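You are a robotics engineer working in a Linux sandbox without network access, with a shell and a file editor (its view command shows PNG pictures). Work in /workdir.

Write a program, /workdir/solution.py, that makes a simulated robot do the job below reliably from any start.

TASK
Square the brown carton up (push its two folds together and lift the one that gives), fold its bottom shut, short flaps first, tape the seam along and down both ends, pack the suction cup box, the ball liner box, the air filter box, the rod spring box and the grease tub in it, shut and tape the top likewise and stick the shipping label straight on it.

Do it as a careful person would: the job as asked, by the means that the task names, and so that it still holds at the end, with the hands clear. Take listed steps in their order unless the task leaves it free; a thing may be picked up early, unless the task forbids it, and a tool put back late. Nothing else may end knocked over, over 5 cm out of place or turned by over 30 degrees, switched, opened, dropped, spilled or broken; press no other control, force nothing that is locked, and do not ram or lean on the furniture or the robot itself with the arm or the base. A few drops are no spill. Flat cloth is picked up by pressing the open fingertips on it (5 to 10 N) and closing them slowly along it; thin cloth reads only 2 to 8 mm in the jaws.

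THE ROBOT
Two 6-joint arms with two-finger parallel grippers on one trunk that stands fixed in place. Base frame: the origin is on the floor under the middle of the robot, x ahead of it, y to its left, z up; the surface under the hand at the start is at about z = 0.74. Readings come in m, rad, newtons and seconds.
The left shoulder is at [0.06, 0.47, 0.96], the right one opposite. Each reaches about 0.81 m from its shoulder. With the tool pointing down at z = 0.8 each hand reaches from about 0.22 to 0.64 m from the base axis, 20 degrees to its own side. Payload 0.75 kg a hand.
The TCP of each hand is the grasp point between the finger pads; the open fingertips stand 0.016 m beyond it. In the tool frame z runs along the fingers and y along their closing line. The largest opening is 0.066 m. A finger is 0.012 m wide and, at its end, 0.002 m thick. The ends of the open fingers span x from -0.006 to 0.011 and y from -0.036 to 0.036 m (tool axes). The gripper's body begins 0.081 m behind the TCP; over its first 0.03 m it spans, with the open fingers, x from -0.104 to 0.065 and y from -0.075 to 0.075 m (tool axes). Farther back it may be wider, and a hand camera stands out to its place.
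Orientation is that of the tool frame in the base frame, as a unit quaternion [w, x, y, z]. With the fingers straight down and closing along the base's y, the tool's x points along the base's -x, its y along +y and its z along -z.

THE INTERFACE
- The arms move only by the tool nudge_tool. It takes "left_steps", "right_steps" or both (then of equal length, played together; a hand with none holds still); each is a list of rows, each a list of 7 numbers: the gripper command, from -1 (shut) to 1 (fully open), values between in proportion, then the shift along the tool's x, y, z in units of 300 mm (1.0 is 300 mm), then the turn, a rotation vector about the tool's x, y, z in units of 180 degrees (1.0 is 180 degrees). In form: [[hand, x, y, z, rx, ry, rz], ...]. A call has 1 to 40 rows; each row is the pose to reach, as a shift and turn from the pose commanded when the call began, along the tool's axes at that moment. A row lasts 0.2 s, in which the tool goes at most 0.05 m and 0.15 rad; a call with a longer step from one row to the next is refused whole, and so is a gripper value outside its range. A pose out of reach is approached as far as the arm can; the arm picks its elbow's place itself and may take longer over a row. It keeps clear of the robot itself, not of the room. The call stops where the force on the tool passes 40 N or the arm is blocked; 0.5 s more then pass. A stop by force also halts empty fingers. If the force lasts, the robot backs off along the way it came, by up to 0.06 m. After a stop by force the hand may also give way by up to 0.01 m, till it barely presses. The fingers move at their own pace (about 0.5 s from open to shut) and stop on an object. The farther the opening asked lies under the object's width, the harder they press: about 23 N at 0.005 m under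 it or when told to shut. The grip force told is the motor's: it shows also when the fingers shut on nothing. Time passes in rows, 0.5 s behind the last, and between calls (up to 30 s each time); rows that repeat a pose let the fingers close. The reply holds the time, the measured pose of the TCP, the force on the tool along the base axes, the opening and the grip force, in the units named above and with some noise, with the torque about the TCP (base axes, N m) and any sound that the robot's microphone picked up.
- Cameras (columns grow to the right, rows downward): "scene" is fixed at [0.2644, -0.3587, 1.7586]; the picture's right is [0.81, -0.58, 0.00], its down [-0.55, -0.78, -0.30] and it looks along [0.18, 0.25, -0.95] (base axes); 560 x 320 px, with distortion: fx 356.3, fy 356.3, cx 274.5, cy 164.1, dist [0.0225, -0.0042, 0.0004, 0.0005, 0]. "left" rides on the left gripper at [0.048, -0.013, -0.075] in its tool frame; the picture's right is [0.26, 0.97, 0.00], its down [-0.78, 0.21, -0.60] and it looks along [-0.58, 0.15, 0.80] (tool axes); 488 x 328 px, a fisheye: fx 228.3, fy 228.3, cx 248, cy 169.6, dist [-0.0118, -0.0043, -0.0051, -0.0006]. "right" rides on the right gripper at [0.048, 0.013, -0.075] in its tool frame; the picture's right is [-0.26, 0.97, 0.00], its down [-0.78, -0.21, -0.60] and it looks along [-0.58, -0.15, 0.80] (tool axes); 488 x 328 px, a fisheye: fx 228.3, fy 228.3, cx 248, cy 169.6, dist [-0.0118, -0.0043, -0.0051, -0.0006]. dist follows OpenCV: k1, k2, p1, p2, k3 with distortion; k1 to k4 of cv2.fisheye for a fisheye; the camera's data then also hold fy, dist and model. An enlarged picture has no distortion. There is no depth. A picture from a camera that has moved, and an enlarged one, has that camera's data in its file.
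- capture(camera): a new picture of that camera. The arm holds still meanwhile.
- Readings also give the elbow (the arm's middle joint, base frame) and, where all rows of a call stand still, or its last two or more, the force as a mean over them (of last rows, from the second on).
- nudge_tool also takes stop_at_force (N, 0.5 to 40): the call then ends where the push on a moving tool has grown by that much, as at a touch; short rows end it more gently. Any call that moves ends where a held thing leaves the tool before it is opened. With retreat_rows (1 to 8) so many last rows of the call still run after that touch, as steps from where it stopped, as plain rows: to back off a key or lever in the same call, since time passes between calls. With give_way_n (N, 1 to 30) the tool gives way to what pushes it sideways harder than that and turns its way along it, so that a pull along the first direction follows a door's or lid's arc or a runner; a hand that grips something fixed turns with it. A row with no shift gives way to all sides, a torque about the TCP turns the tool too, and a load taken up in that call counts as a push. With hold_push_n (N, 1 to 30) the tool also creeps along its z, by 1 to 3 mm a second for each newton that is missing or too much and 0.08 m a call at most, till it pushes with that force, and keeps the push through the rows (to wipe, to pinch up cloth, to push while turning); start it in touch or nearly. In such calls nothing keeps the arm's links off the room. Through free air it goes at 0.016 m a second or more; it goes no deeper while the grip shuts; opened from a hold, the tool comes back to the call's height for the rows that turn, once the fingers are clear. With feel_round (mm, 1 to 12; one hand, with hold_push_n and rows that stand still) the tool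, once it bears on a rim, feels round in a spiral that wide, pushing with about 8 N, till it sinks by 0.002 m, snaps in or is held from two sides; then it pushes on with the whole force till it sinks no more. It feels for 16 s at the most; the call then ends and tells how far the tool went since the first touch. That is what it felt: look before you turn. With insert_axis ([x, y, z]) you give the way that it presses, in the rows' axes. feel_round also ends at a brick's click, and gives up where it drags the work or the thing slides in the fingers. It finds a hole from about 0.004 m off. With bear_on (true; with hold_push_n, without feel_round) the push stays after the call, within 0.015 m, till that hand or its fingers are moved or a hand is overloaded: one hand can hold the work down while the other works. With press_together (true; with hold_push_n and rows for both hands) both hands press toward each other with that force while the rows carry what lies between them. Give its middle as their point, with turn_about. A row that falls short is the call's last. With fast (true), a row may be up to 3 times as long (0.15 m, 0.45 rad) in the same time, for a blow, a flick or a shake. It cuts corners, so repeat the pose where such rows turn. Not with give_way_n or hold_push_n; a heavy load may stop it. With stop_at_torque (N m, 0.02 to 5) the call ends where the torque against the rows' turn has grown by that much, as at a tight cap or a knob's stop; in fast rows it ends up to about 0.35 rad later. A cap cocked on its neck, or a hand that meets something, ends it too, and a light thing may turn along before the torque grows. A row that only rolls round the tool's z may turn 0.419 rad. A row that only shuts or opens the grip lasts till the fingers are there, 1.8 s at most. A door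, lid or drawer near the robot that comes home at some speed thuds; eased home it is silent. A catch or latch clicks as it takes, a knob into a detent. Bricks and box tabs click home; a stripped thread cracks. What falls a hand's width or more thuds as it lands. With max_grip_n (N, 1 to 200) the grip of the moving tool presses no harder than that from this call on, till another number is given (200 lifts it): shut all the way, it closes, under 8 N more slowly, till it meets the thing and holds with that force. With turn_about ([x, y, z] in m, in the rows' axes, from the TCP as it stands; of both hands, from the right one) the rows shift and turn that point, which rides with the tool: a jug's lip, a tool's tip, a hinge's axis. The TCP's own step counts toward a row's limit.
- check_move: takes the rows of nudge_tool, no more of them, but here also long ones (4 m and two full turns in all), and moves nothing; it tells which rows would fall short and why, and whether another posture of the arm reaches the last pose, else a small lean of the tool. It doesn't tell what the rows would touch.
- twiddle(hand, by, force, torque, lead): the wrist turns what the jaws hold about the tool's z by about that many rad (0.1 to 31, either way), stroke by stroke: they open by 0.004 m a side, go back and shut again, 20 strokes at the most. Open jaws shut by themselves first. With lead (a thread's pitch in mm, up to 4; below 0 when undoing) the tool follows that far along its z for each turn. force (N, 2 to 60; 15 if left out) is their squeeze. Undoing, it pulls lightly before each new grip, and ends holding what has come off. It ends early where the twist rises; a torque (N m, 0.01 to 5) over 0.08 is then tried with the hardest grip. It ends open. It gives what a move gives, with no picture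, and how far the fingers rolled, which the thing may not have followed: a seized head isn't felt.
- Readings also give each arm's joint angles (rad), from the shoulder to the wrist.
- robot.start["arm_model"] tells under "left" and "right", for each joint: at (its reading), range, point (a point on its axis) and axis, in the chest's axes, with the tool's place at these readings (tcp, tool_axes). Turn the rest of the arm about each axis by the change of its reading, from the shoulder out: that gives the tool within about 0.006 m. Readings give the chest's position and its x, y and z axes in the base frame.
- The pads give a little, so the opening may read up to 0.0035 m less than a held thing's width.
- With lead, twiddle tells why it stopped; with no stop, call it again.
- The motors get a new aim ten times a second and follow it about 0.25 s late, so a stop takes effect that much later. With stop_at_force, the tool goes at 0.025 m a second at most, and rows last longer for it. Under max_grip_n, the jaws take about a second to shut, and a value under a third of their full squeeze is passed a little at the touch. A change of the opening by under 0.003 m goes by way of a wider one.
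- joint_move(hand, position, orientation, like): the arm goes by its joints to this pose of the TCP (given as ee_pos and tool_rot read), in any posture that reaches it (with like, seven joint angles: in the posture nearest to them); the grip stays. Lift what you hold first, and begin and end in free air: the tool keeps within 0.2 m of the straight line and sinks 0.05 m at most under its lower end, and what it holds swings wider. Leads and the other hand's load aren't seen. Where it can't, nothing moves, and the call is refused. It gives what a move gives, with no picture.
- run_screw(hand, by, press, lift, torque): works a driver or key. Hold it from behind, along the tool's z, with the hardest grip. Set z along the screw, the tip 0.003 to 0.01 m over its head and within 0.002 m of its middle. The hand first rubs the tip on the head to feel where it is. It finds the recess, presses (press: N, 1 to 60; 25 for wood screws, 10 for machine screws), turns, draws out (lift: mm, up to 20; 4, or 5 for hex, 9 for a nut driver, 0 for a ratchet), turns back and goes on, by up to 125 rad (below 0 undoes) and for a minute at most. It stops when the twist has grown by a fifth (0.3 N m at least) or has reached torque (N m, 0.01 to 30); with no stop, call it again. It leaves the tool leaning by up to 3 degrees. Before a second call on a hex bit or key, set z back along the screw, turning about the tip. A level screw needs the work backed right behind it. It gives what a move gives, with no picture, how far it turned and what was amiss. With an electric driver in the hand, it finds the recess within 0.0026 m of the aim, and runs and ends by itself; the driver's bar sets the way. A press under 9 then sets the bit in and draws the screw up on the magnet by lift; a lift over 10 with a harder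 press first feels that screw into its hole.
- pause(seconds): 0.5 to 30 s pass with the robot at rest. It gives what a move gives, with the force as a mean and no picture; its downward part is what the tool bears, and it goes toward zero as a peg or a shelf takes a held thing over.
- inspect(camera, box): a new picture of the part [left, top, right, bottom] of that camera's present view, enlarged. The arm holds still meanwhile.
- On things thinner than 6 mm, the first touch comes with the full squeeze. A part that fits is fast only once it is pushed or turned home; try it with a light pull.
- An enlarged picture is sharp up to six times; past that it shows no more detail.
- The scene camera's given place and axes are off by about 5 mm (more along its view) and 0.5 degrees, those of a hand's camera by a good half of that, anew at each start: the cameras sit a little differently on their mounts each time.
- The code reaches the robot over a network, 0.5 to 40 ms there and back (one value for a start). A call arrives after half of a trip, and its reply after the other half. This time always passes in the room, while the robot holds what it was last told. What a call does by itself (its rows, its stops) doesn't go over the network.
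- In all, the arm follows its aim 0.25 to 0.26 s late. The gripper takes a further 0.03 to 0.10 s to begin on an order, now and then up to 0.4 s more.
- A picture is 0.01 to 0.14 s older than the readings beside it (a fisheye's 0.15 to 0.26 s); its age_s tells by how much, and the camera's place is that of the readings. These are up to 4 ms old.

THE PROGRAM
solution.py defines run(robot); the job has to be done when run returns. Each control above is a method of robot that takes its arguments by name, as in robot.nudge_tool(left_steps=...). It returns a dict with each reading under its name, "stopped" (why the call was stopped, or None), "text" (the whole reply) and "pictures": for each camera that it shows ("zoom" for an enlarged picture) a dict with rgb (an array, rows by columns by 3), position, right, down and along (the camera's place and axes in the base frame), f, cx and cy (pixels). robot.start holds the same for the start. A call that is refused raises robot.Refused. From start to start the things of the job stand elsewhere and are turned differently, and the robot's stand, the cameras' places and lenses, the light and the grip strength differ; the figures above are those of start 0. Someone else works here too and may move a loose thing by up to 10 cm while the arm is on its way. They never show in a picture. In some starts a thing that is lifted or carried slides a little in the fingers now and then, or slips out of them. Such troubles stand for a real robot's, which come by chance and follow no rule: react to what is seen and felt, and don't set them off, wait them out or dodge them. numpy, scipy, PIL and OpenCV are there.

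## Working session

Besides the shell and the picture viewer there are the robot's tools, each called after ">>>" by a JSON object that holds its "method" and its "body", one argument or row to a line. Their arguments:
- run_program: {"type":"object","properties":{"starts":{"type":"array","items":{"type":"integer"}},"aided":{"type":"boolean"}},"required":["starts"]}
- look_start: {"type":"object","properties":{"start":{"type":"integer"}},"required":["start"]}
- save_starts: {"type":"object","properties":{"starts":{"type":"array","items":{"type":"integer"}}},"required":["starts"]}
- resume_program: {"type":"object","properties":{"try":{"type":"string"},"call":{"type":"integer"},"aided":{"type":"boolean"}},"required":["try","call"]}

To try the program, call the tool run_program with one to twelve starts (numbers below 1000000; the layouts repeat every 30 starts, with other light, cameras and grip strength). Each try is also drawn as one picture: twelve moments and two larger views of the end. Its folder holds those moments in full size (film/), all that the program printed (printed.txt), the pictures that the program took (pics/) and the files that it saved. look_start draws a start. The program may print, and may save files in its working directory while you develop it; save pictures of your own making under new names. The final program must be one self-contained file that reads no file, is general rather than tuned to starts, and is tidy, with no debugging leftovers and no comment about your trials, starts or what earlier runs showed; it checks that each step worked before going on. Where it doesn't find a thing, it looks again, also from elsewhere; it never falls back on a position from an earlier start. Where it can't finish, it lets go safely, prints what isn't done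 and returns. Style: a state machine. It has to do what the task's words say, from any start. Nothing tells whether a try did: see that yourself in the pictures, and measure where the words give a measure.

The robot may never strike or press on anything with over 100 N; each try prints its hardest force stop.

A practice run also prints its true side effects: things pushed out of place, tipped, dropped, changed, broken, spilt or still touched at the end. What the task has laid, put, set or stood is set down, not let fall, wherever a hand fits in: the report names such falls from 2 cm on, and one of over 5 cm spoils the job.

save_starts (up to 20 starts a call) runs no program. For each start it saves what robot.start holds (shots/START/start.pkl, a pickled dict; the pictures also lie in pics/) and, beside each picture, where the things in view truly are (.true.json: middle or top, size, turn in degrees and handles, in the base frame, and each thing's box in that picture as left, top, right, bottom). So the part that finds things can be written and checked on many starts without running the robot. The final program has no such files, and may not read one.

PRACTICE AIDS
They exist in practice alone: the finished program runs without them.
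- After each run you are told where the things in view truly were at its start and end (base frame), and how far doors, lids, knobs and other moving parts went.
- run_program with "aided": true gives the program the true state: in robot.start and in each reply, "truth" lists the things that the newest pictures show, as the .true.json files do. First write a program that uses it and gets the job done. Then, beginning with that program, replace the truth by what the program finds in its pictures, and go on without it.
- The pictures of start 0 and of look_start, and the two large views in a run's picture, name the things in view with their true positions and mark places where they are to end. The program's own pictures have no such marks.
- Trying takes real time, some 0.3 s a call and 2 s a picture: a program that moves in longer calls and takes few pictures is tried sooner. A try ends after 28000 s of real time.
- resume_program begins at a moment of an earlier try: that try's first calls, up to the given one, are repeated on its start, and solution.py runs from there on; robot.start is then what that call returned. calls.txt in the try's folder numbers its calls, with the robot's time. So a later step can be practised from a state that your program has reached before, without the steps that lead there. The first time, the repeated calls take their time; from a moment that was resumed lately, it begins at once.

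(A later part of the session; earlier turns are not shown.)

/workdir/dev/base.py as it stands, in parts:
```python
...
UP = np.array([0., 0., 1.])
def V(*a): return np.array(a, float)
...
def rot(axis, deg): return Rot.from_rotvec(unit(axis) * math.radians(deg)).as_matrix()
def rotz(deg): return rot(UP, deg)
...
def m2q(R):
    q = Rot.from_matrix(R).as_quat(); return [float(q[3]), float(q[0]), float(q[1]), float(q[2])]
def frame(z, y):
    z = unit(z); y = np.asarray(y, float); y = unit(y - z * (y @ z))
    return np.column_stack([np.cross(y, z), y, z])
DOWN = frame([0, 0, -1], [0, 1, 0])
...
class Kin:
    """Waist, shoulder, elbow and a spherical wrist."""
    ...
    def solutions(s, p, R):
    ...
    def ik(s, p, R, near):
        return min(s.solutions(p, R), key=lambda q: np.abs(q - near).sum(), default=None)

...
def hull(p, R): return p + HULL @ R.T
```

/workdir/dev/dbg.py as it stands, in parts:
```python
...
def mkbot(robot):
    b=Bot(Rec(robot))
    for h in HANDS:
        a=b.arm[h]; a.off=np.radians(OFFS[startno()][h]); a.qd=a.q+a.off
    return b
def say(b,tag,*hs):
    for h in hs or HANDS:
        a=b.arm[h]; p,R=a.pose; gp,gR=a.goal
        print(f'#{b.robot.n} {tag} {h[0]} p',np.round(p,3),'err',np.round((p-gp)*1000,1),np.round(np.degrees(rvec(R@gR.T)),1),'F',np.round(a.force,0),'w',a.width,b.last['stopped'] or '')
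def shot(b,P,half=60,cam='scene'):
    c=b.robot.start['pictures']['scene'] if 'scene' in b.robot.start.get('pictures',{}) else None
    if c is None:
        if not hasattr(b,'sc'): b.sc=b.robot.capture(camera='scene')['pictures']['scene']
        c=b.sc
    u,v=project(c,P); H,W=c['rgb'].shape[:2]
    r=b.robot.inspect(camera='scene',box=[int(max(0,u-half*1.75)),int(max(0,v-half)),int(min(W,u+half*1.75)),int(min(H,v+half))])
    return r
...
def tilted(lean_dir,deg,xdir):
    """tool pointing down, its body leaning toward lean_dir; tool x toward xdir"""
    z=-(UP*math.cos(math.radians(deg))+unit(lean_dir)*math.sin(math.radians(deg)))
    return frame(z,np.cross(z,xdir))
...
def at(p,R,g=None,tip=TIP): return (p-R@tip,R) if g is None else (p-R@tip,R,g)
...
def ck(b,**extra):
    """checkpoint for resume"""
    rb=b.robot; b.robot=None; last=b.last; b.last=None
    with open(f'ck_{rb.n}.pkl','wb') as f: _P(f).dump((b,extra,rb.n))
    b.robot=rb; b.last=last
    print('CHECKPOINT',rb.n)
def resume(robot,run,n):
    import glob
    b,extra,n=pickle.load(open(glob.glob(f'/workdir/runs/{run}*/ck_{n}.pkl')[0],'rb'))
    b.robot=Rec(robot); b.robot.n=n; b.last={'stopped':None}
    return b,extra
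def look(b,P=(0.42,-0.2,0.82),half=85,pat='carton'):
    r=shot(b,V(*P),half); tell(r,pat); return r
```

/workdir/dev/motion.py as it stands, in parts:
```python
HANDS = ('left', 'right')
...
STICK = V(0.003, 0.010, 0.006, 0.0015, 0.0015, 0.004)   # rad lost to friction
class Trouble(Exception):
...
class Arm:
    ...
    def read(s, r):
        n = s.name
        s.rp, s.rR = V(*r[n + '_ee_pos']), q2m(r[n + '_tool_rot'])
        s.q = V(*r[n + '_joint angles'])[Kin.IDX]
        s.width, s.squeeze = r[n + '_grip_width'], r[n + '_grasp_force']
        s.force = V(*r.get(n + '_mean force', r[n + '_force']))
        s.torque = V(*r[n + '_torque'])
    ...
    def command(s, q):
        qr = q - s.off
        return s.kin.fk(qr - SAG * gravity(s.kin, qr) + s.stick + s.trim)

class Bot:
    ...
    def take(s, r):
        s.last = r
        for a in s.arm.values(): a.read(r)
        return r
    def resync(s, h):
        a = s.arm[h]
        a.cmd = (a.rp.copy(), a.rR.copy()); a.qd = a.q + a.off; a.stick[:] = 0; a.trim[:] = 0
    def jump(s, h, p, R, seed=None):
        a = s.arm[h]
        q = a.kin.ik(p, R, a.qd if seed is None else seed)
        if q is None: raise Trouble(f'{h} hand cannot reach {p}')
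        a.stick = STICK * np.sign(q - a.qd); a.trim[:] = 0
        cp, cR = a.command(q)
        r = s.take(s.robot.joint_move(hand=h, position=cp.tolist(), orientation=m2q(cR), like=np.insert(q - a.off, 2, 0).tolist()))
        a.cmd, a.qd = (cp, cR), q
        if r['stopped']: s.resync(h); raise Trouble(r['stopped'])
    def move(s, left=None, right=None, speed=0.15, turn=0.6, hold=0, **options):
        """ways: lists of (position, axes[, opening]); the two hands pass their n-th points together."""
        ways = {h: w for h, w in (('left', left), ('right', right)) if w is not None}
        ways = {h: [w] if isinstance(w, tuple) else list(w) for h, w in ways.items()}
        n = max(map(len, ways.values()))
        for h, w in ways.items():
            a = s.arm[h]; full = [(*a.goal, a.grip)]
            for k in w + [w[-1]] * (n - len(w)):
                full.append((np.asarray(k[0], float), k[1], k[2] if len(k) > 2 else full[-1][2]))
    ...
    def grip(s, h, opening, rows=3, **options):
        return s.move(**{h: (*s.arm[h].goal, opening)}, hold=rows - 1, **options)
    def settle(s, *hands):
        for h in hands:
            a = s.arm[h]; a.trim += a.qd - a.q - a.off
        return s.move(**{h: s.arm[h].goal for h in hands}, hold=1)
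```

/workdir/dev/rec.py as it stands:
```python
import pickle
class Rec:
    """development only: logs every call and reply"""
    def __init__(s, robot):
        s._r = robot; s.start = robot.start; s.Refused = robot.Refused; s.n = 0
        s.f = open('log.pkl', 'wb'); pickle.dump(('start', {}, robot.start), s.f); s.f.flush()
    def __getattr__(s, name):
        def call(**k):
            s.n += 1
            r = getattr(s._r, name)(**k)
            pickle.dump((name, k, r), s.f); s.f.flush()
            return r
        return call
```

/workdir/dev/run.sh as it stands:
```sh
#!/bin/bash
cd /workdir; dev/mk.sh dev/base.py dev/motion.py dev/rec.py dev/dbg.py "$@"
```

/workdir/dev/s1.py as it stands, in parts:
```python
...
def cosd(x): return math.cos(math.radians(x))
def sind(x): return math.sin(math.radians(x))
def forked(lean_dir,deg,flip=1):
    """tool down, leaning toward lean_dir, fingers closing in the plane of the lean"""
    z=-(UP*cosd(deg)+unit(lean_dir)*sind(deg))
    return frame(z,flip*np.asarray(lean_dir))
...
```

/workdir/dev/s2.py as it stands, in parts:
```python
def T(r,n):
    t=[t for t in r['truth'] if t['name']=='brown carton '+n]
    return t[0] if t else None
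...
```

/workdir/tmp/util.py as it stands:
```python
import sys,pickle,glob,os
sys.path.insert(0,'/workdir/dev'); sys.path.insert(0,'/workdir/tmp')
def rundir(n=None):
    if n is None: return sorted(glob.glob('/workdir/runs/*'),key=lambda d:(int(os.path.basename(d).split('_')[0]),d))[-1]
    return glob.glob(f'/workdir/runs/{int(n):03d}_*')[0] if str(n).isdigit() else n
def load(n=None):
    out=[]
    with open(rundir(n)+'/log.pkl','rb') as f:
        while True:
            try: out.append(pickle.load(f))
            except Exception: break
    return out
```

View /workdir/tmp/a.png

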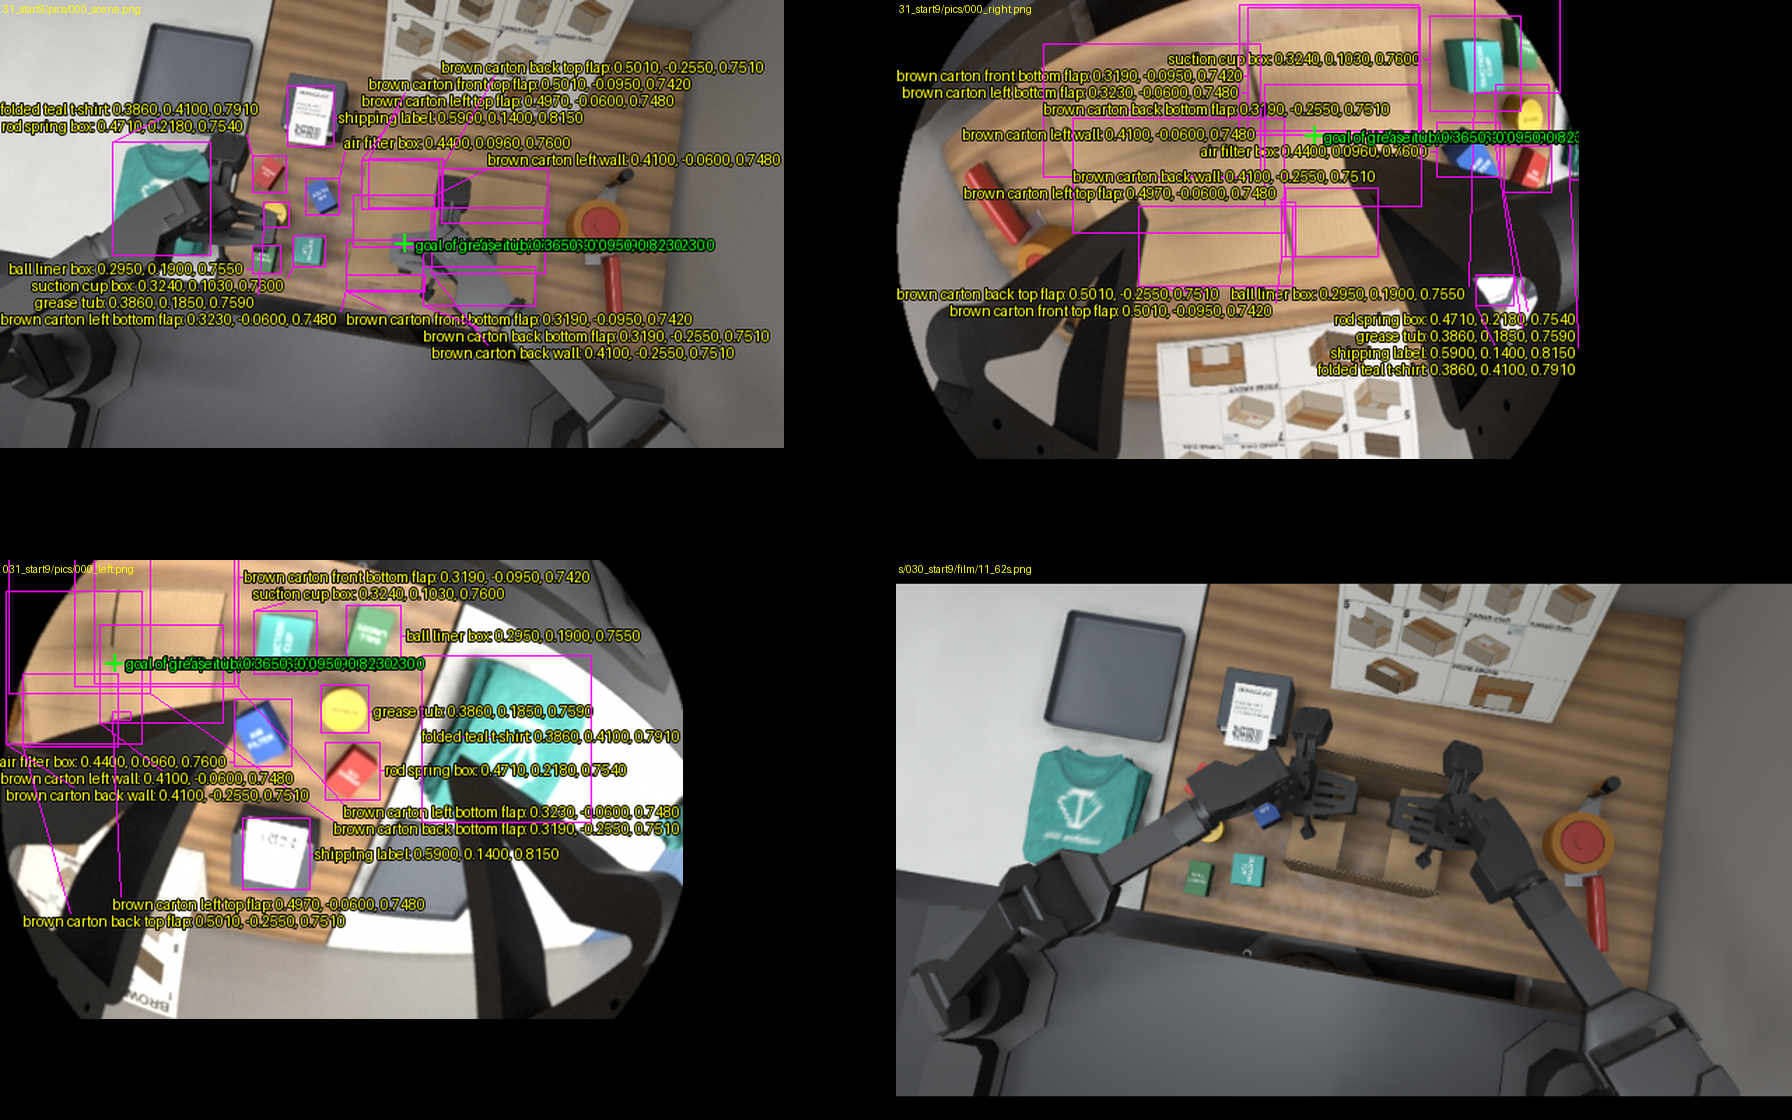

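View /workdir/runs/030_start9/film.png

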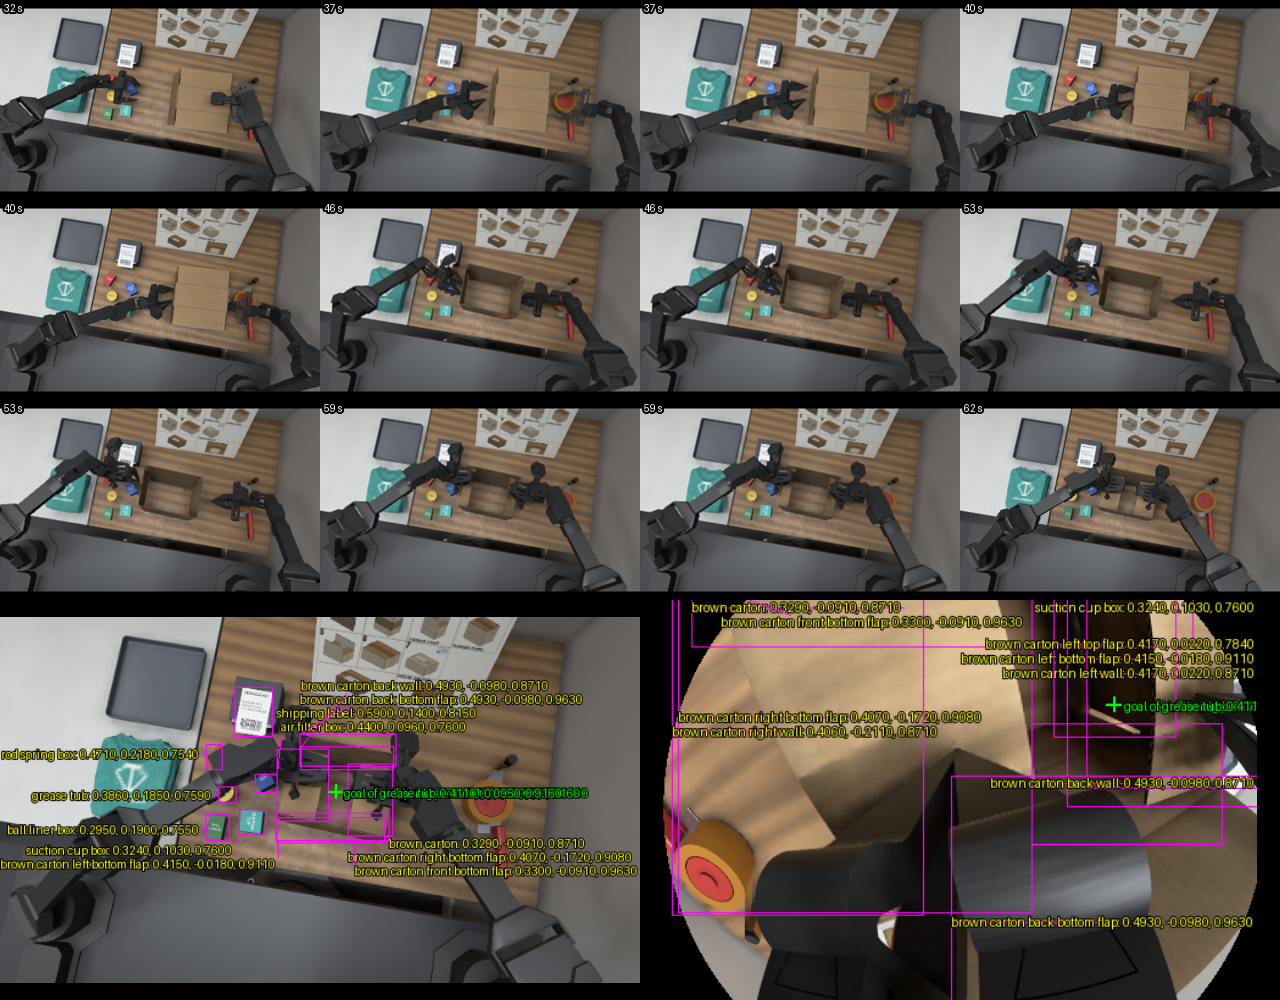

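```bash
cd /workdir && python3 - <<'E'
import sys; sys.path.insert(0,'tmp')
from util import *
from base import *
L=load(30)
for i,(n,k,r) in enumerate(L):
    if 'left_joint angles' in r:
        print(i,n,np.round(np.array(r['left_joint angles'])[Kin.IDX],2),np.round(np.array(r['right_joint angles'])[Kin.IDX],2))
st=pickle.load(open('shots/9/start.pkl','rb'))
k=Kin(st['arm_model']['left'],V(*st['chest position'])); print(k.rng,k.upper,k.fore,k.hand,k.sign)
k=Kin(st['arm_model']['right'],V(*st['chest position'])); print(k.rng,k.upper,k.fore,k.hand,k.sign)
E
cat dev/e4.py; cat dev/mk.sh
```

```text
0 start [ 0.64  0.61  1.75  1.51  0.74 -2.16] [ 0.38  0.11  1.83 -0.28  1.3  -1.1 ]
1 joint_move [ 0.96  0.61  1.58 -0.7  -0.33 -0.29] [ 0.38  0.11  1.83 -0.28  1.3  -1.1 ]
2 joint_move [ 0.96  0.61  1.58 -0.7  -0.33 -0.29] [-0.28  0.28  2.04  1.06  1.34 -2.56]
3 nudge_tool [ 0.96  0.83  1.54 -0.45 -0.49 -0.55] [-0.27  0.53  2.07  1.14  1.21 -2.82]
4 nudge_tool [ 0.98  0.9   1.39 -0.44 -0.41 -0.54] [-0.21  0.52  2.1   1.22  1.15 -2.83]
7 nudge_tool [ 0.56  0.8   1.35 -1.84 -1.25  1.92] [ 0.18  0.41  1.98  1.22  1.14 -2.01]
9 nudge_tool [ 0.56  0.83  1.35 -1.83 -1.25  1.89] [ 0.18  0.44  1.98  1.25  1.13 -2.05]
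10 nudge_tool [ 0.52  0.78  1.45 -1.82 -1.28  1.83] [ 0.12  0.44  2.    1.2   1.18 -2.09]
11 nudge_tool [ 0.52  0.45  1.65 -1.92 -1.1   1.6 ] [ 0.06  0.21  2.    1.12  1.26 -2.01]
13 joint_move [ 0.68  0.43  1.22 -2.65 -1.19 -2.65] [ 0.06  0.21  2.    1.12  1.26 -2.01]
14 joint_move [ 0.68  0.43  1.22 -2.65 -1.19 -2.65] [0.29 0.03 1.78 0.62 1.16 0.14]
15 nudge_tool [ 0.7   0.46  1.26 -2.63 -1.11 -2.68] [0.32 0.06 1.84 0.64 1.08 0.11]
16 nudge_tool [ 0.8   0.67  0.9  -2.82 -1.26 -2.44] [0.49 0.18 1.69 0.47 1.02 0.37]
18 nudge_tool [ 0.86  0.82  0.69 -2.93 -1.37 -2.35] [0.59 0.27 1.64 0.33 1.01 0.49]
20 nudge_tool [ 0.89  0.89  0.62 -3.   -1.43 -2.32] [0.62 0.32 1.63 0.23 1.01 0.57]
[[-3.0543  3.0543]
 [-1.8151  1.2217]
 [ 0.0349  3.1067]
 [-3.0543  3.0543]
 [-1.8326  2.1991]
 [-3.0543  3.0543]] [ 0.0595 -0.      0.3   ] 0.30000174999489587 0.19974511258100908 [-1.  1.  1. -1.  1. -1.]
[[-3.0543  3.0543]
 [-1.8151  1.2217]
 [ 0.0349  3.1067]
 [-3.0543  3.0543]
 [-1.8326  2.1991]
 [-3.0543  3.0543]] [0.0596 0.     0.3   ] 0.30001858275780185 0.1997455130910329 [1. 1. 1. 1. 1. 1.]
def gun(b):
    r=b.robot.capture(camera='right'); r=r if any('gun' in t['name'] for t in r['truth']) else b.robot.capture(camera='scene')
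    print('   ',[(t['centre'],t['yaw'],t['tilt']) for t in r['truth'] if 'gun' in t['name']])
def run(robot):
    b=mkbot(robot)
    G=V(0.434,-0.486,0.769); u=rotz(10)@V(1,0,0); v=np.cross(UP,u)
    RC=G+u*0.034+v*0.0077
    b.move(left=(V(0.25,0.35,1.05),DOWN),right=(V(0.35,-0.45,0.95),DOWN))
    for al in range(0,70,10):
        R=tilted(-u,al,-u); print(al,[b.arm['right'].kin.ik(RC-u*d-v*0.027,R,b.arm['right'].qd) is not None for d in (0.08,0.1,0.13,0.15)])
    for al,d in ((0,0.088),(25,0.085),(40,0.08)):
        R=tilted(-u,al,-u); p=RC-u*d-v*0.027; p[2]=0.766
        b.move(right=[(p+UP*0.08,R,0.05),(p+UP*0.02,R)]); b.move(right=(p,R),speed=0.04); b.settle('right'); say(b,'at','right')
        b.grip('right',0.0,4); say(b,'grip','right'); print(b.arm['right'].squeeze); gun(b)
        b.move(right=(p+UP*0.04,R),speed=0.04,hold=3); say(b,'lift','right'); gun(b)
        b.move(right=(p+UP*0.09,R),speed=0.04,hold=3); say(b,'lift','right'); gun(b)
        b.move(right=(p,R),speed=0.04,hold=1); b.grip('right',0.05,3); b.move(right=(p+UP*0.08,R)); gun(b)
#!/bin/bash
cd /workdir; cat "$@" > solution.py; python3 -m py_compile solution.py && echo built
```

```bash
cd /workdir && python3 - <<'E'
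import re
s=open('dev/motion.py').read()
old=s[s.index("    def jump("):s.index("    def move(")]
new='''    def jump(s, h, p, R, branch=1):
        """Go by the joints, in free air, into the posture whose wrist is bent the given way."""
        a = s.arm[h]
        found = sorted(a.kin.solutions(p, R), key=lambda q: -branch * q[4])
        if not found: raise Trouble(f'{h} hand cannot reach {p}')
        q0, q1 = a.qd, found[0]
        n = math.ceil(np.abs(q1 - q0).max() / 1.6)
        for k in range(1, n + 1):
            q = q0 + (q1 - q0) * k / n
            if k < n and abs(q[4]) < 0.25: q[4] = math.copysign(0.25, q1[4])
            a.stick = STICK * np.sign(q - a.qd); a.trim[:] = 0
            cp, cR = a.command(q)
            r = s.take(s.robot.joint_move(hand=h, position=cp.tolist(), orientation=m2q(cR), like=np.insert(q - a.off, 2, 0).tolist()))
            a.cmd, a.qd = (cp, cR), q
            if r['stopped']: s.resync(h); raise Trouble(r['stopped'])
'''
s=s.replace(old,new)
open('dev/motion.py','w').write(s)
E
cat > dev/e7.py <<'E'
def run(robot):
    b,x=resume(robot,'030',32)
    c,a=x['c'],x['a']; zr=0.92
    def pose(side,ang,r=0.05,out=0.0,inner=False):
        o=a*side
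        hinge=c*V(1,1,0)+UP*zr+o*0.1135
        along=UP*cosd(ang)-o*sind(ang); normal=o*cosd(ang)+UP*sind(ang)
        lean=np.interp(ang,[0,90,135],[35,25,20]) if not inner else np.interp(ang,[-135,-60,0],[25,15,10])
        R=forked(o,lean,side*(-1))
        return at(hinge+along*r+normal*(0.005+out)*(-1 if inner else 1),R,0.0)
    for h,s in (('left',-1),('right',1)):
        p,R,g=pose(s,0,0.06,0.03); b.jump(h,p+UP*0.03,R)
    b.move(left=pose(-1,0,0.06,0.02),right=pose(1,0,0.06,0.02)); say(b,'outside')
    def rr(t): return np.interp(t,[0,90,140],[0.06,0.055,0.06])
    for angs in ((0,15,30,45,60,75,90),(105,120,135),(150,)):
        b.move(left=[pose(-1,t,rr(t)) for t in angs],right=[pose(1,t,rr(t)) for t in angs],speed=0.05,hold=1); say(b,f'{angs[-1]}'); look(b,pat='bottom')
    b.move(left=[pose(-1,t,0.045) for t in (110,85,60)],right=[pose(1,t,0.045) for t in (110,85,60)],speed=0.04)
    (pl,Rl),(pr,Rr)=b.arm['left'].goal,b.arm['right'].goal
    b.move(left=(pl+UP*0.06-a*0.1,Rl),right=(pr+UP*0.06+a*0.1,Rr)); r=look(b)
    ck(b,r=r['truth'])
E
dev/run.sh dev/s1.py dev/s2.py dev/e7.py
```

```text
built
```

>>> {"method": "resume_program", "body": {
  "try": "030_start9",
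  "call": 32,
  "aided": true
}}

```text
start 9: the program ran to its end; ended at 68 s after 14 calls; force stops 0; side effects: none; picture: runs/032_start9/film.png
truly, at the start (base frame, m): suction cup box middle [0.324, 0.103, 0.76], turned -176.0 degrees; brown carton inside top [0.365, -0.095, 0.823], turned -90.0 degrees; ball liner box middle [0.295, 0.19, 0.755], turned -90.0 degrees; air filter box middle [0.44, 0.096, 0.76], turned 127.0 degrees; rod spring box middle [0.471, 0.218, 0.754], turned 67.0 degrees; grease tub middle [0.386, 0.185, 0.759], turned -86.0 degrees; shipping label middle [0.59, 0.14, 0.815], turned -90.0 degrees; brown carton front bottom flap middle [0.319, -0.095, 0.742], turned to 0.0 degrees (shut 90.0, open 0.0); brown carton left bottom flap middle [0.323, -0.06, 0.748], turned to 0.0 degrees (shut 90.0, open 0.0); brown carton back bottom flap middle [0.319, -0.255, 0.751], turned to 0.0 degrees (shut 90.0, open 0.0); brown carton left wall middle [0.41, -0.06, 0.748], turned to 2.0 degrees (shut 90.0, open 0.0); brown carton back wall middle [0.41, -0.255, 0.751], turned to 178.0 degrees (shut 90.0, open 0.0); brown carton left top flap middle [0.497, -0.06, 0.748], turned to 0.0 degrees (shut 90.0, open 0.0); brown carton front top flap middle [0.501, -0.095, 0.742], turned to 0.0 degrees (shut 90.0, open 0.0); brown carton back top flap middle [0.501, -0.255, 0.751], turned to 0.0 degrees (shut 90.0, open 0.0); folded teal t-shirt middle [0.386, 0.41, 0.791], turned -90.0 degrees
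truly, at the end (base frame, m): brown carton middle [0.334, -0.09, 0.871], turned -93.0 degrees; suction cup box middle [0.324, 0.103, 0.76], turned -176.0 degrees; brown carton inside top [0.415, -0.094, 0.916], turned -93.0 degrees; ball liner box middle [0.295, 0.19, 0.755], turned -90.0 degrees; air filter box middle [0.44, 0.096, 0.76], turned 127.0 degrees; rod spring box middle [0.471, 0.218, 0.754], turned 67.0 degrees; grease tub middle [0.386, 0.185, 0.759], turned -86.0 degrees; shipping label middle [0.59, 0.14, 0.815], turned -90.0 degrees; brown carton left bottom flap middle [0.419, -0.015, 0.933], turned to 68.3 degrees (shut 90.0, open 0.0); brown carton right bottom flap middle [0.412, -0.172, 0.933], turned to 69.2 degrees (shut 90.0, open 0.0); brown carton right wall middle [0.41, -0.21, 0.871], turned to 89.9 degrees (shut 90.0, open 0.0); brown carton left wall middle [0.421, 0.023, 0.871], turned to 89.9 degrees (shut 90.0, open 0.0); brown carton back bottom flap middle [0.496, -0.097, 0.963], turned to 1.5 degrees (shut 90.0, open 0.0); brown carton front bottom flap middle [0.334, -0.09, 0.963], turned to 0.8 degrees (shut 90.0, open 0.0); brown carton right top flap middle [0.41, -0.21, 0.784], turned to 0.0 degrees (shut 90.0, open 0.0); brown carton left top flap middle [0.421, 0.023, 0.784], turned to -0.0 degrees (shut 90.0, open 0.0)
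truly, parts that move: brown carton front bottom flap turns from 90 (shut) to 0 (open) degrees: 0 at the start, 0 to 0.8 on the way, 0.8 at the end; brown carton left bottom flap turns from 90 (shut) to 0 (open) degrees: 0 at the start, 0 to 127.2 on the way, 68.3 at the end; brown carton back bottom flap turns from 90 (shut) to 0 (open) degrees: 0 at the start, 0 to 3.2 on the way, 1.5 at the end; brown carton left wall turns from 90 (shut) to 0 (open) degrees: 2 at the start, 2 to 93.9 on the way, 89.9 at the end; brown carton back wall turns from 90 (shut) to 0 (open) degrees: 178 at the start, 86.1 to 178 on the way, 90.1 at the end; brown carton left top flap turns from 90 (shut) to 0 (open) degrees: 0 at the start, 0 to 0 on the way, -0 at the end; brown carton front top flap turns from 90 (shut) to 0 (open) degrees: 0 at the start, 0 to 0 on the way, 0 at the end; brown carton back top flap turns from 90 (shut) to 0 (open) degrees: 0 at the start, 0 to 0 on the way, 0 at the end
#37 outside l p [0.428 0.05  0.994] err [ 0.4 -0.5  1. ] [-0.2 -0.1  0.1] F [-0.  1.  2.] w 0.0 
#37 outside r p [ 0.414 -0.245  0.994] err [ 0.5 -0.8  0.8] [ 0.  -0.3 -0.3] F [-0.  1.  2.] w 0.0 
#38 90 l p [ 0.431 -0.03   0.95 ] err [ 7.2  2.2 10.7] [-1.1 -1.   0.5] F [-4.  8.  2.] w 0.0 
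#38 90 r p [ 0.42  -0.163  0.945] err [ 2.8 -0.4  5.5] [ 0.8 -0.5 -0.3] F [-3. -3.  4.] w 0.0 
    c back bottom flap 0; c front bottom flap 1; c left bottom flap 77; c right bottom flap 79
#40 135 l p [ 0.423 -0.027  0.906] err [-0.6 -3.3  9.4] [-1.1 -0.9 -0.2] F [-4.  4.  4.] w 0.0 
#40 135 r p [ 0.419 -0.167  0.903] err [2.1 3.1 6.3] [ 0.7 -0.7 -0.1] F [1. 1. 7.] w 0.0 
    c back bottom flap 0; c left bottom flap 122; c right bottom flap 124
#42 150 l p [ 0.422 -0.023  0.903] err [-2.4 -9.9 17.3] [-1.9 -1.5 -0.8] F [  6. -10.   6.] w 0.0 
#42 150 r p [ 0.42  -0.17   0.899] err [ 3.  11.6 13.7] [ 1.7 -2.2  1. ] F [ 4.  6. 12.] w 0.0 
    c back bottom flap 3; c left bottom flap 127; c right bottom flap 128
    c [0.334, -0.09, 0.871] y-93.0 t90; c back bottom flap 2; c front bottom flap 1; c left bottom flap 68; c left top flap -0; c left wall 90; c right bottom flap 69; c right top flap 0; c right wall 90
CHECKPOINT 46
```

```bash
cd /workdir
cat > dev/s3.py <<'E'
GRIP_IN_GUN=V(-0.1946,0.034,-0.0053)
DROOP=39
def gun_axes(travel,gamma):
    """gun upright, handle leaning by gamma toward the way it travels"""
    u=-travel*sind(gamma)-UP*cosd(gamma); v=-travel*cosd(gamma)+UP*sind(gamma)
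    return np.column_stack([u,v,np.cross(u,v)])
def gun_pose(P,G):
    """tool pose that puts the roller's middle at P with the gun's axes G"""
    return P+G@GRIP_IN_GUN, G@frame(V(sind(DROOP),0,-cosd(DROOP)),V(0,1,0))
E
cat > tmp/k1.py <<'E'
import sys,pickle
sys.path.insert(0,'dev')
for f in ('base','motion','s1','s3'): exec(open(f'dev/{f}.py').read())
st=pickle.load(open('shots/9/start.pkl','rb'))
K={h:Kin(st['arm_model'][h],V(*st['chest position'])) for h in HANDS}
for c,phi in ((V(0.40,-0.08,0),0),(V(0.40,-0.08,0),15),(V(0.42,-0.05,0),0),(V(0.42,-0.05,0),-15)):
    t=rotz(-phi)@V(-1,0,0); print(c,phi)
    for al,z,g in ((-0.131,0.875,5),(-0.131,0.93,8),(-0.06,0.94,20),(0,0.94,30),(0.06,0.94,40),(0.131,0.93,50),(0.131,0.875,50),(0.131,0.875,30)):
        p,R=gun_pose(c+t*al+UP*z,gun_axes(t,g))
        print(al,z,g,p,[np.round(q,2) for q in K['right'].solutions(p,R)], np.round(hull(p,R)[:,2].min(),3))
E
python3 tmp/k1.py
```

```text
[ 0.4  -0.08  0.  ] 0
-0.131 0.875 5 [ 0.5479 -0.0747  1.0718] [array([0.47, 0.69, 0.73, 0.78, 1.26, 1.93]), array([ 0.47,  0.69,  0.73, -2.36, -1.26, -1.21])] 1.04
-0.131 0.93 8 [ 0.5376 -0.0747  1.1274] [array([0.48, 0.68, 0.57, 0.73, 1.35, 2.03]), array([ 0.48,  0.68,  0.57, -2.42, -1.35, -1.11])] 1.095
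-0.06 0.94 20 [ 0.4254 -0.0747  1.1345] [array([0.64, 0.14, 1.41, 0.69, 0.89, 1.79]), array([ 0.64,  0.14,  1.41, -2.45, -0.89, -1.35])] 1.098
0 0.94 30 [ 0.3321 -0.0747  1.1255] [array([ 0.85, -0.13,  1.8 ,  0.54,  0.56,  1.85]), array([ 0.85, -0.13,  1.8 , -2.61, -0.56, -1.29])] 1.087
0.06 0.94 40 [ 0.241  -0.0747  1.1109] [array([ 1.18, -0.31,  2.07, -0.24,  0.32,  2.58]), array([ 1.18, -0.31,  2.07,  2.91, -0.32, -0.56])] 1.072
0.131 0.93 50 [ 0.1418 -0.0747  1.0811] [array([ 1.63, -0.33,  2.25, -1.33,  0.57, -2.57]), array([ 1.63, -0.33,  2.25,  1.81, -0.57,  0.57])] 1.043
0.131 0.875 50 [ 0.1418 -0.0747  1.0261] [array([ 1.63, -0.24,  2.37, -1.67,  0.56, -2.17]), array([ 1.63, -0.24,  2.37,  1.47, -0.56,  0.97])] 0.988
0.131 0.875 30 [ 0.2011 -0.0747  1.0605] [array([ 1.26, -0.3 ,  2.19, -0.23,  0.26,  2.76]), array([ 1.26, -0.3 ,  2.19,  2.91, -0.26, -0.38])] 1.022
[ 0.4  -0.08  0.  ] 15
-0.131 0.875 5 [ 0.5442 -0.1132  1.0718] [array([0.45, 0.44, 1.16, 0.74, 0.97, 1.99]), array([ 0.45,  0.44,  1.16, -2.41, -0.97, -1.15])] 1.04
-0.131 0.93 8 [ 0.5343 -0.1105  1.1274] [array([0.47, 0.4 , 1.04, 0.64, 1.04, 2.1 ]), array([ 0.47,  0.4 ,  1.04, -2.5 , -1.04, -1.04])] 1.095
-0.06 0.94 20 [ 0.4259 -0.0815  1.1345] [array([0.72, 0.06, 1.52, 0.41, 0.69, 2.19]), array([ 0.72,  0.06,  1.52, -2.73, -0.69, -0.95])] 1.098
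0 0.94 30 [ 0.3358 -0.0573  1.1255] [array([ 1.01, -0.09,  1.77, -0.16,  0.48,  2.69]), array([ 1.01, -0.09,  1.77,  2.98, -0.48, -0.45])] 1.087
0.06 0.94 40 [ 0.2477 -0.0337  1.1109] [array([ 1.35, -0.13,  1.89, -0.93,  0.57, -2.85]), array([ 1.35, -0.13,  1.89,  2.21, -0.57,  0.29])] 1.072
0.131 0.93 50 [ 0.152  -0.008   1.0811] [array([ 1.69, -0.01,  1.92, -1.3 ,  0.87, -2.46]), array([ 1.69, -0.01,  1.92,  1.84, -0.87,  0.68])] 1.043
0.131 0.875 50 [ 0.152  -0.008   1.0261] [array([ 1.69,  0.07,  2.02, -1.46,  0.84, -2.23]), array([ 1.69,  0.07,  2.02,  1.68, -0.84,  0.92])] 0.988
0.131 0.875 30 [ 0.2093 -0.0234  1.0605] [array([ 1.42, -0.09,  1.98, -0.95,  0.51, -2.61]), array([ 1.42, -0.09,  1.98,  2.19, -0.51,  0.53])] 1.022
[ 0.42 -0.05  0.  ] 0
-0.131 0.875 5 [ 0.5679 -0.0447  1.0718] [] 1.04
-0.131 0.93 8 [ 0.5576 -0.0447  1.1274] [] 1.095
-0.06 0.94 20 [ 0.4454 -0.0447  1.1345] [array([0.67, 0.27, 1.24, 0.65, 0.91, 1.86]), array([ 0.67,  0.27,  1.24, -2.49, -0.91, -1.28])] 1.098
0 0.94 30 [ 0.3521 -0.0447  1.1255] [array([ 0.87, -0.01,  1.67,  0.51,  0.57,  1.89]), array([ 0.87, -0.01,  1.67, -2.63, -0.57, -1.25])] 1.087
0.06 0.94 40 [ 0.261  -0.0447  1.1109] [array([ 1.15, -0.19,  1.96, -0.18,  0.31,  2.52]), array([ 1.15, -0.19,  1.96,  2.96, -0.31, -0.63])] 1.072
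0.131 0.93 50 [ 0.1618 -0.0447  1.0811] [array([ 1.55, -0.23,  2.16, -1.34,  0.5 , -2.58]), array([ 1.55, -0.23,  2.16,  1.8 , -0.5 ,  0.56])] 1.043
0.131 0.875 50 [ 0.1618 -0.0447  1.0261] [array([ 1.55, -0.14,  2.27, -1.73,  0.49, -2.15]), array([ 1.55, -0.14,  2.27,  1.42, -0.49,  0.99])] 0.988
0.131 0.875 30 [ 0.2211 -0.0447  1.0605] [array([ 1.22, -0.18,  2.08, -0.12,  0.25,  2.64])] 1.022
[ 0.42 -0.05  0.  ] -15
-0.131 0.875 5 [ 0.5615 -0.0066  1.0718] [] 1.04
-0.131 0.93 8 [ 0.5515 -0.0093  1.1274] [] 1.095
-0.06 0.94 20 [ 0.4432 -0.0383  1.1345] [array([0.62, 0.4 , 1.05, 0.79, 1.17, 1.64]), array([ 0.62,  0.4 ,  1.05, -2.35, -1.17, -1.5 ])] 1.098
0 0.94 30 [ 0.3531 -0.0624  1.1255] [array([0.72, 0.02, 1.63, 0.85, 0.83, 1.41]), array([ 0.72,  0.02,  1.63, -2.3 , -0.83, -1.74])] 1.087
0.06 0.94 40 [ 0.265  -0.086   1.1109] [array([ 0.91, -0.27,  2.04,  0.87,  0.52,  1.29]), array([ 0.91, -0.27,  2.04, -2.27, -0.52, -1.85])] 1.072
0.131 0.93 50 [ 0.1692 -0.1117  1.0811] [array([ 1.27, -0.51,  2.38,  0.04,  0.12,  2.11])] 1.043
0.131 0.875 50 [ 0.1692 -0.1117  1.0261] [array([ 1.27, -0.42,  2.52, -0.04, -0.11,  2.18])] 0.988
0.131 0.875 30 [ 0.2265 -0.0963  1.0605] [array([ 0.96, -0.3 ,  2.19,  0.95,  0.51,  1.33]), array([ 0.96, -0.3 ,  2.19, -2.19, -0.51, -1.81])] 1.022
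```

```bash
cd /workdir && cat > tmp/k2.py <<'E'
import sys,pickle
sys.path.insert(0,'dev')
for f in ('base','motion','s1','s3'): exec(open(f'dev/{f}.py').read())
st=pickle.load(open('shots/9/start.pkl','rb'))
K={h:Kin(st['arm_model'][h],V(*st['chest position'])) for h in HANDS}
keys=np.array(((-0.15,0.875,8),(-0.131,0.93,10),(-0.06,0.94,20),(0,0.94,30),(0.06,0.94,40),(0.131,0.93,48),(0.131,0.865,48),(0.14,0.865,28)))
keys=np.vstack([keys[i]+(keys[i+1]-keys[i])*f for i in range(len(keys)-1) for f in (0,.25,.5,.75)]+[keys[-1]])
for cx in (0.36,0.40,0.44,0.48):
  for cy in (-0.04,-0.08,-0.12,-0.16):
    out=[]
    for phi in (-60,-45,-30,-20,-10,0,15,30,45,60,90):
        t=rotz(-phi)@V(-1,0,0); c=V(cx,cy,0); best=None
        poses=[gun_pose(c+t*al+UP*z,gun_axes(t,g)) for al,z,g in keys]
        for q in K['right'].solutions(*poses[0]):
            qs=[q]
            for p,R in poses[1:]:
                q2=K['right'].ik(p,R,qs[-1])
                if q2 is None or np.abs(q2-qs[-1]).max()>0.9: qs=None; break
                qs.append(q2)
            if qs is None: continue
            qs=np.array(qs); m=np.abs(qs[:,4]).min()
            best=f'{phi}:{"+" if q[4]>0 else "-"}{m:.2f}/e{qs[:,2].min():.1f}-{qs[:,2].max():.1f}'
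        if best: out.append(best)
    print(cx,cy,' '.join(out))
E
python3 tmp/k2.py
```

```text
0.36 -0.04 
0.36 -0.08 
0.36 -0.12 -20:-0.14/e0.6-2.8
0.36 -0.16 -20:-0.39/e0.8-2.8
0.4 -0.04 
0.4 -0.08 
0.4 -0.12 
0.4 -0.16 
0.44 -0.04 
0.44 -0.08 
0.44 -0.12 
0.44 -0.16 
0.48 -0.04 
0.48 -0.08 
0.48 -0.12 
0.48 -0.16 
```

```bash
cd /workdir && cat > tmp/k2.py <<'E'
import sys,pickle
sys.path.insert(0,'dev')
for f in ('base','motion','s1','s3'): exec(open(f'dev/{f}.py').read())
st=pickle.load(open('shots/9/start.pkl','rb'))
K={h:Kin(st['arm_model'][h],V(*st['chest position'])) for h in HANDS}
keys=np.array(((-0.14,0.875,10),(-0.131,0.93,12),(-0.06,0.94,20),(0,0.94,30),(0.06,0.94,40),(0.131,0.93,48),(0.131,0.865,48),(0.14,0.865,28)))
keys=np.vstack([keys[i]+(keys[i+1]-keys[i])*f for i in range(len(keys)-1) for f in np.arange(0,1,0.125)]+[keys[-1]])
def gp(P,G,d,flip): return P+G@GRIP_IN_GUN, G@frame(V(sind(d),0,-cosd(d)),V(0,flip,0))
for d,flip in ((39,1),(39,-1),(15,1),(0,1),(65,1),(65,-1)):
 print('droop',d,'flip',flip)
 for cx in (0.36,0.40,0.44):
  for cy in (-0.04,-0.10,-0.16):
    out=[]
    for phi in (-60,-45,-30,-20,-10,0,15,30,45,60,90):
        t=rotz(-phi)@V(-1,0,0); c=V(cx,cy,0); best=None
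        poses=[gp(c+t*al+UP*z,gun_axes(t,g),d,flip) for al,z,g in keys]
        for q in K['right'].solutions(*poses[0]):
            qs=[q]
            for p,R in poses[1:]:
                q2=K['right'].ik(p,R,qs[-1])
                if q2 is None or np.abs(q2-qs[-1]).max()>0.9: qs=None; break
                qs.append(q2)
            if qs is None: continue
            qs=np.array(qs); m=np.abs(qs[:,4]).min()
            best=f'{phi}:{"+" if q[4]>0 else "-"}{m:.2f}/e{qs[:,2].min():.1f}-{qs[:,2].max():.1f}'
        if best: out.append(best)
    if out: print(cx,cy,' '.join(out))
E
python3 tmp/k2.py
```

```text
droop 39 flip 1
0.36 -0.1 -20:+0.06/e0.6-2.7
0.36 -0.16 -30:-1.25/e0.7-2.8 -20:-0.39/e0.9-2.8 60:-0.46/e0.8-2.1
0.4 -0.16 -20:-0.69/e0.5-2.8
droop 39 flip -1
0.36 -0.04 -10:+0.17/e0.6-2.4 0:+0.31/e0.9-2.2 15:+0.53/e1.2-1.9 30:+0.56/e1.3-1.6
0.36 -0.1 -20:+0.06/e0.6-2.7 -10:+0.20/e0.9-2.6 0:+0.31/e1.1-2.4 15:+0.50/e1.4-2.1 30:+0.59/e1.6-1.8 45:+0.45/e1.0-1.9
0.36 -0.16 -30:-1.25/e0.7-2.8 -20:-0.39/e0.9-2.8 -10:+0.29/e1.1-2.7 0:+0.35/e1.3-2.6 15:+0.49/e1.5-2.3 30:+0.57/e1.7-2.0 45:+0.48/e1.4-2.0 60:+0.46/e0.8-2.1
0.4 -0.04 0:+0.25/e0.6-2.2 15:+0.51/e1.0-1.9 30:+0.63/e1.3-1.5
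0.4 -0.1 0:+0.23/e0.9-2.4 15:+0.46/e1.2-2.1 30:+0.58/e1.4-1.8 45:+0.48/e1.1-1.7
0.4 -0.16 -20:-0.69/e0.5-2.8 -10:+0.13/e0.8-2.7 0:+0.26/e1.1-2.6 15:+0.44/e1.3-2.3 30:+0.54/e1.5-2.0 45:+0.51/e1.4-1.8 60:+0.44/e0.8-2.0
0.44 -0.04 15:+0.44/e0.7-1.9 30:+0.65/e1.1-1.5
0.44 -0.1 0:+0.15/e0.5-2.4 15:+0.38/e1.0-2.1 30:+0.57/e1.3-1.8 45:+0.52/e1.1-1.6
0.44 -0.16 0:+0.14/e0.8-2.6 15:+0.34/e1.1-2.3 30:+0.52/e1.4-2.0 45:+0.55/e1.4-1.7 60:+0.45/e0.8-1.8
droop 15 flip 1
0.36 -0.04 -20:+0.70/e0.6-2.7 -10:+0.36/e1.0-2.6
0.36 -0.1 -30:+1.39/e0.5-2.7 -20:+0.90/e0.9-2.8 -10:+0.36/e1.2-2.8 60:-0.26/e1.0-2.3
0.36 -0.16 -30:+1.57/e0.8-2.8 -20:+1.30/e1.1-2.9 -10:+0.52/e1.3-2.9 60:-0.08/e1.4-2.4
0.4 -0.04 -10:+0.49/e0.6-2.5
0.4 -0.1 -20:+1.07/e0.4-2.7 -10:+0.58/e0.9-2.7 60:-0.18/e1.0-2.2
0.4 -0.16 -20:+1.38/e0.8-2.8 -10:+0.82/e1.1-2.8 0:+0.26/e1.3-2.8
0.44 -0.04 0:+0.36/e0.6-2.4
0.44 -0.1 0:+0.39/e0.9-2.6 60:-0.11/e1.0-2.0
0.44 -0.16 -10:+0.99/e0.7-2.8 0:+0.47/e1.0-2.7
droop 0 flip 1
0.36 -0.04 -20:+1.14/e0.7-2.6 -10:+0.84/e1.1-2.6 0:+0.67/e1.3-2.5 60:-0.58/e0.9-2.3
0.36 -0.1 -30:+1.61/e0.6-2.7 -20:+1.31/e1.0-2.8 -10:+0.91/e1.2-2.8 0:+0.67/e1.5-2.7 60:-0.51/e1.4-2.4
0.36 -0.16 -30:+1.71/e0.9-2.7 -20:+1.58/e1.1-2.8 -10:+1.09/e1.4-2.9 0:+0.64/e1.6-2.9 90:-1.11/e0.7-2.6
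0.4 -0.04 -10:+0.94/e0.7-2.5 0:+0.72/e1.1-2.5 60:-0.52/e0.9-2.1
0.4 -0.1 -20:+1.42/e0.5-2.6 -10:+1.06/e1.0-2.7 0:+0.76/e1.3-2.6 60:-0.49/e1.3-2.3
0.4 -0.16 -20:+1.60/e0.8-2.7 -10:+1.26/e1.1-2.8 0:+0.83/e1.4-2.8 90:-0.99/e0.6-2.5
0.44 -0.04 0:+0.79/e0.8-2.4 60:-0.47/e0.9-2.0
0.44 -0.1 -10:+1.17/e0.5-2.6 0:+0.86/e1.0-2.6
0.44 -0.16 -10:+1.37/e0.8-2.7 0:+0.99/e1.1-2.7 15:+0.66/e1.5-2.6
droop 65 flip 1
droop 65 flip -1
0.36 -0.04 15:+1.19/e0.5-1.4
0.36 -0.1 0:+0.96/e0.6-2.1 15:+1.14/e0.9-1.7 30:+1.15/e1.0-1.3
0.36 -0.16 -20:+0.83/e0.6-2.6 -10:+0.90/e0.8-2.5 0:+0.97/e0.9-2.3 15:+1.10/e1.1-1.9 30:+1.12/e1.3-1.6 45:+1.08/e0.7-1.6
0.4 -0.1 15:+1.08/e0.6-1.7 30:+1.22/e0.9-1.3
0.4 -0.16 0:+0.89/e0.6-2.3 15:+1.04/e0.9-2.0 30:+1.18/e1.1-1.6 45:+1.11/e0.7-1.4
0.44 -0.1 30:+1.27/e0.5-1.3
0.44 -0.16 15:+0.98/e0.5-2.0 30:+1.18/e0.8-1.6 45:+1.16/e0.7-1.2
```

```bash
cd /workdir && cat > dev/e8.py <<'E'
def gun(b,half=70):
    p,R=b.arm['right'].pose
    r=shot(b,p,half); r2=b.robot.capture(camera='right'); r3=b.robot.capture(camera='left')
    t=[t for x in (r,r2,r3) for t in x['truth'] if 'gun' in t['name']]
    print('   gun',[(t['centre'],t['yaw'],t['tilt'],t['foot_top_z']) for t in t[:1]],'in tool',np.round(R.T@(V(*t[0]['centre'])-p),3) if t else None,'q',np.round(b.arm['right'].q,2))
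def run(robot):
    b=mkbot(robot)
    G=V(0.434,-0.486,0.769); u=rotz(10)@V(1,0,0); v=np.cross(UP,u)
    RC=G+u*0.034+v*0.0077
    b.move(left=(V(0.25,0.1,1.0),tilted(V(0,1,0),45,V(0,0,1))),right=(V(0.35,-0.42,0.95),DOWN))
    R=tilted(-u,10,u); p=RC-u*0.08-v*0.027; p[2]=0.769
    print(b.arm['right'].kin.solutions(p,R))
    b.jump('right',p+UP*0.1,R)
    b.move(right=[(p+UP*0.08,R,0.05),(p+UP*0.02,R)]); b.move(right=(p,R),speed=0.04); b.settle('right'); say(b,'at','right')
    b.grip('right',0.0,4); say(b,'grip','right'); print(b.arm['right'].squeeze); gun(b)
    F=RC+u*0.118-v*0.027; F[2]=0.743
    def arc(a): return (F+rot(v,a)@(p-F),tilted(-u,max(0,10-a/3),u))
    for angs in ((10,20,30),(40,50),(60,70)):
        b.move(right=[arc(a) for a in angs],speed=0.08,hold=1); say(b,f'arc{angs[-1]}','right'); gun(b)
    p2,R2=b.arm['right'].goal
    b.move(right=(p2+V(-0.08,0.03,0.1),R2),speed=0.08,hold=1); say(b,'up','right'); gun(b)
    ck(b)
E
dev/run.sh dev/s1.py dev/s2.py dev/s3.py dev/e8.py; python3 - <<'E'
import json,glob
for s in range(30):
    for f in glob.glob(f'shots/{s}/pics/*.true.json'):
        t=json.load(open(f)); t=t.get('things',t) if isinstance(t,dict) else t
        g=[x for x in t if 'gun' in x['name']]
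        if g: print(s,g[0]['centre'],g[0]['yaw'],end=' | '); break
E
```

```text
built
13 [0.525, -0.497, 0.769] 7.0 | 
```

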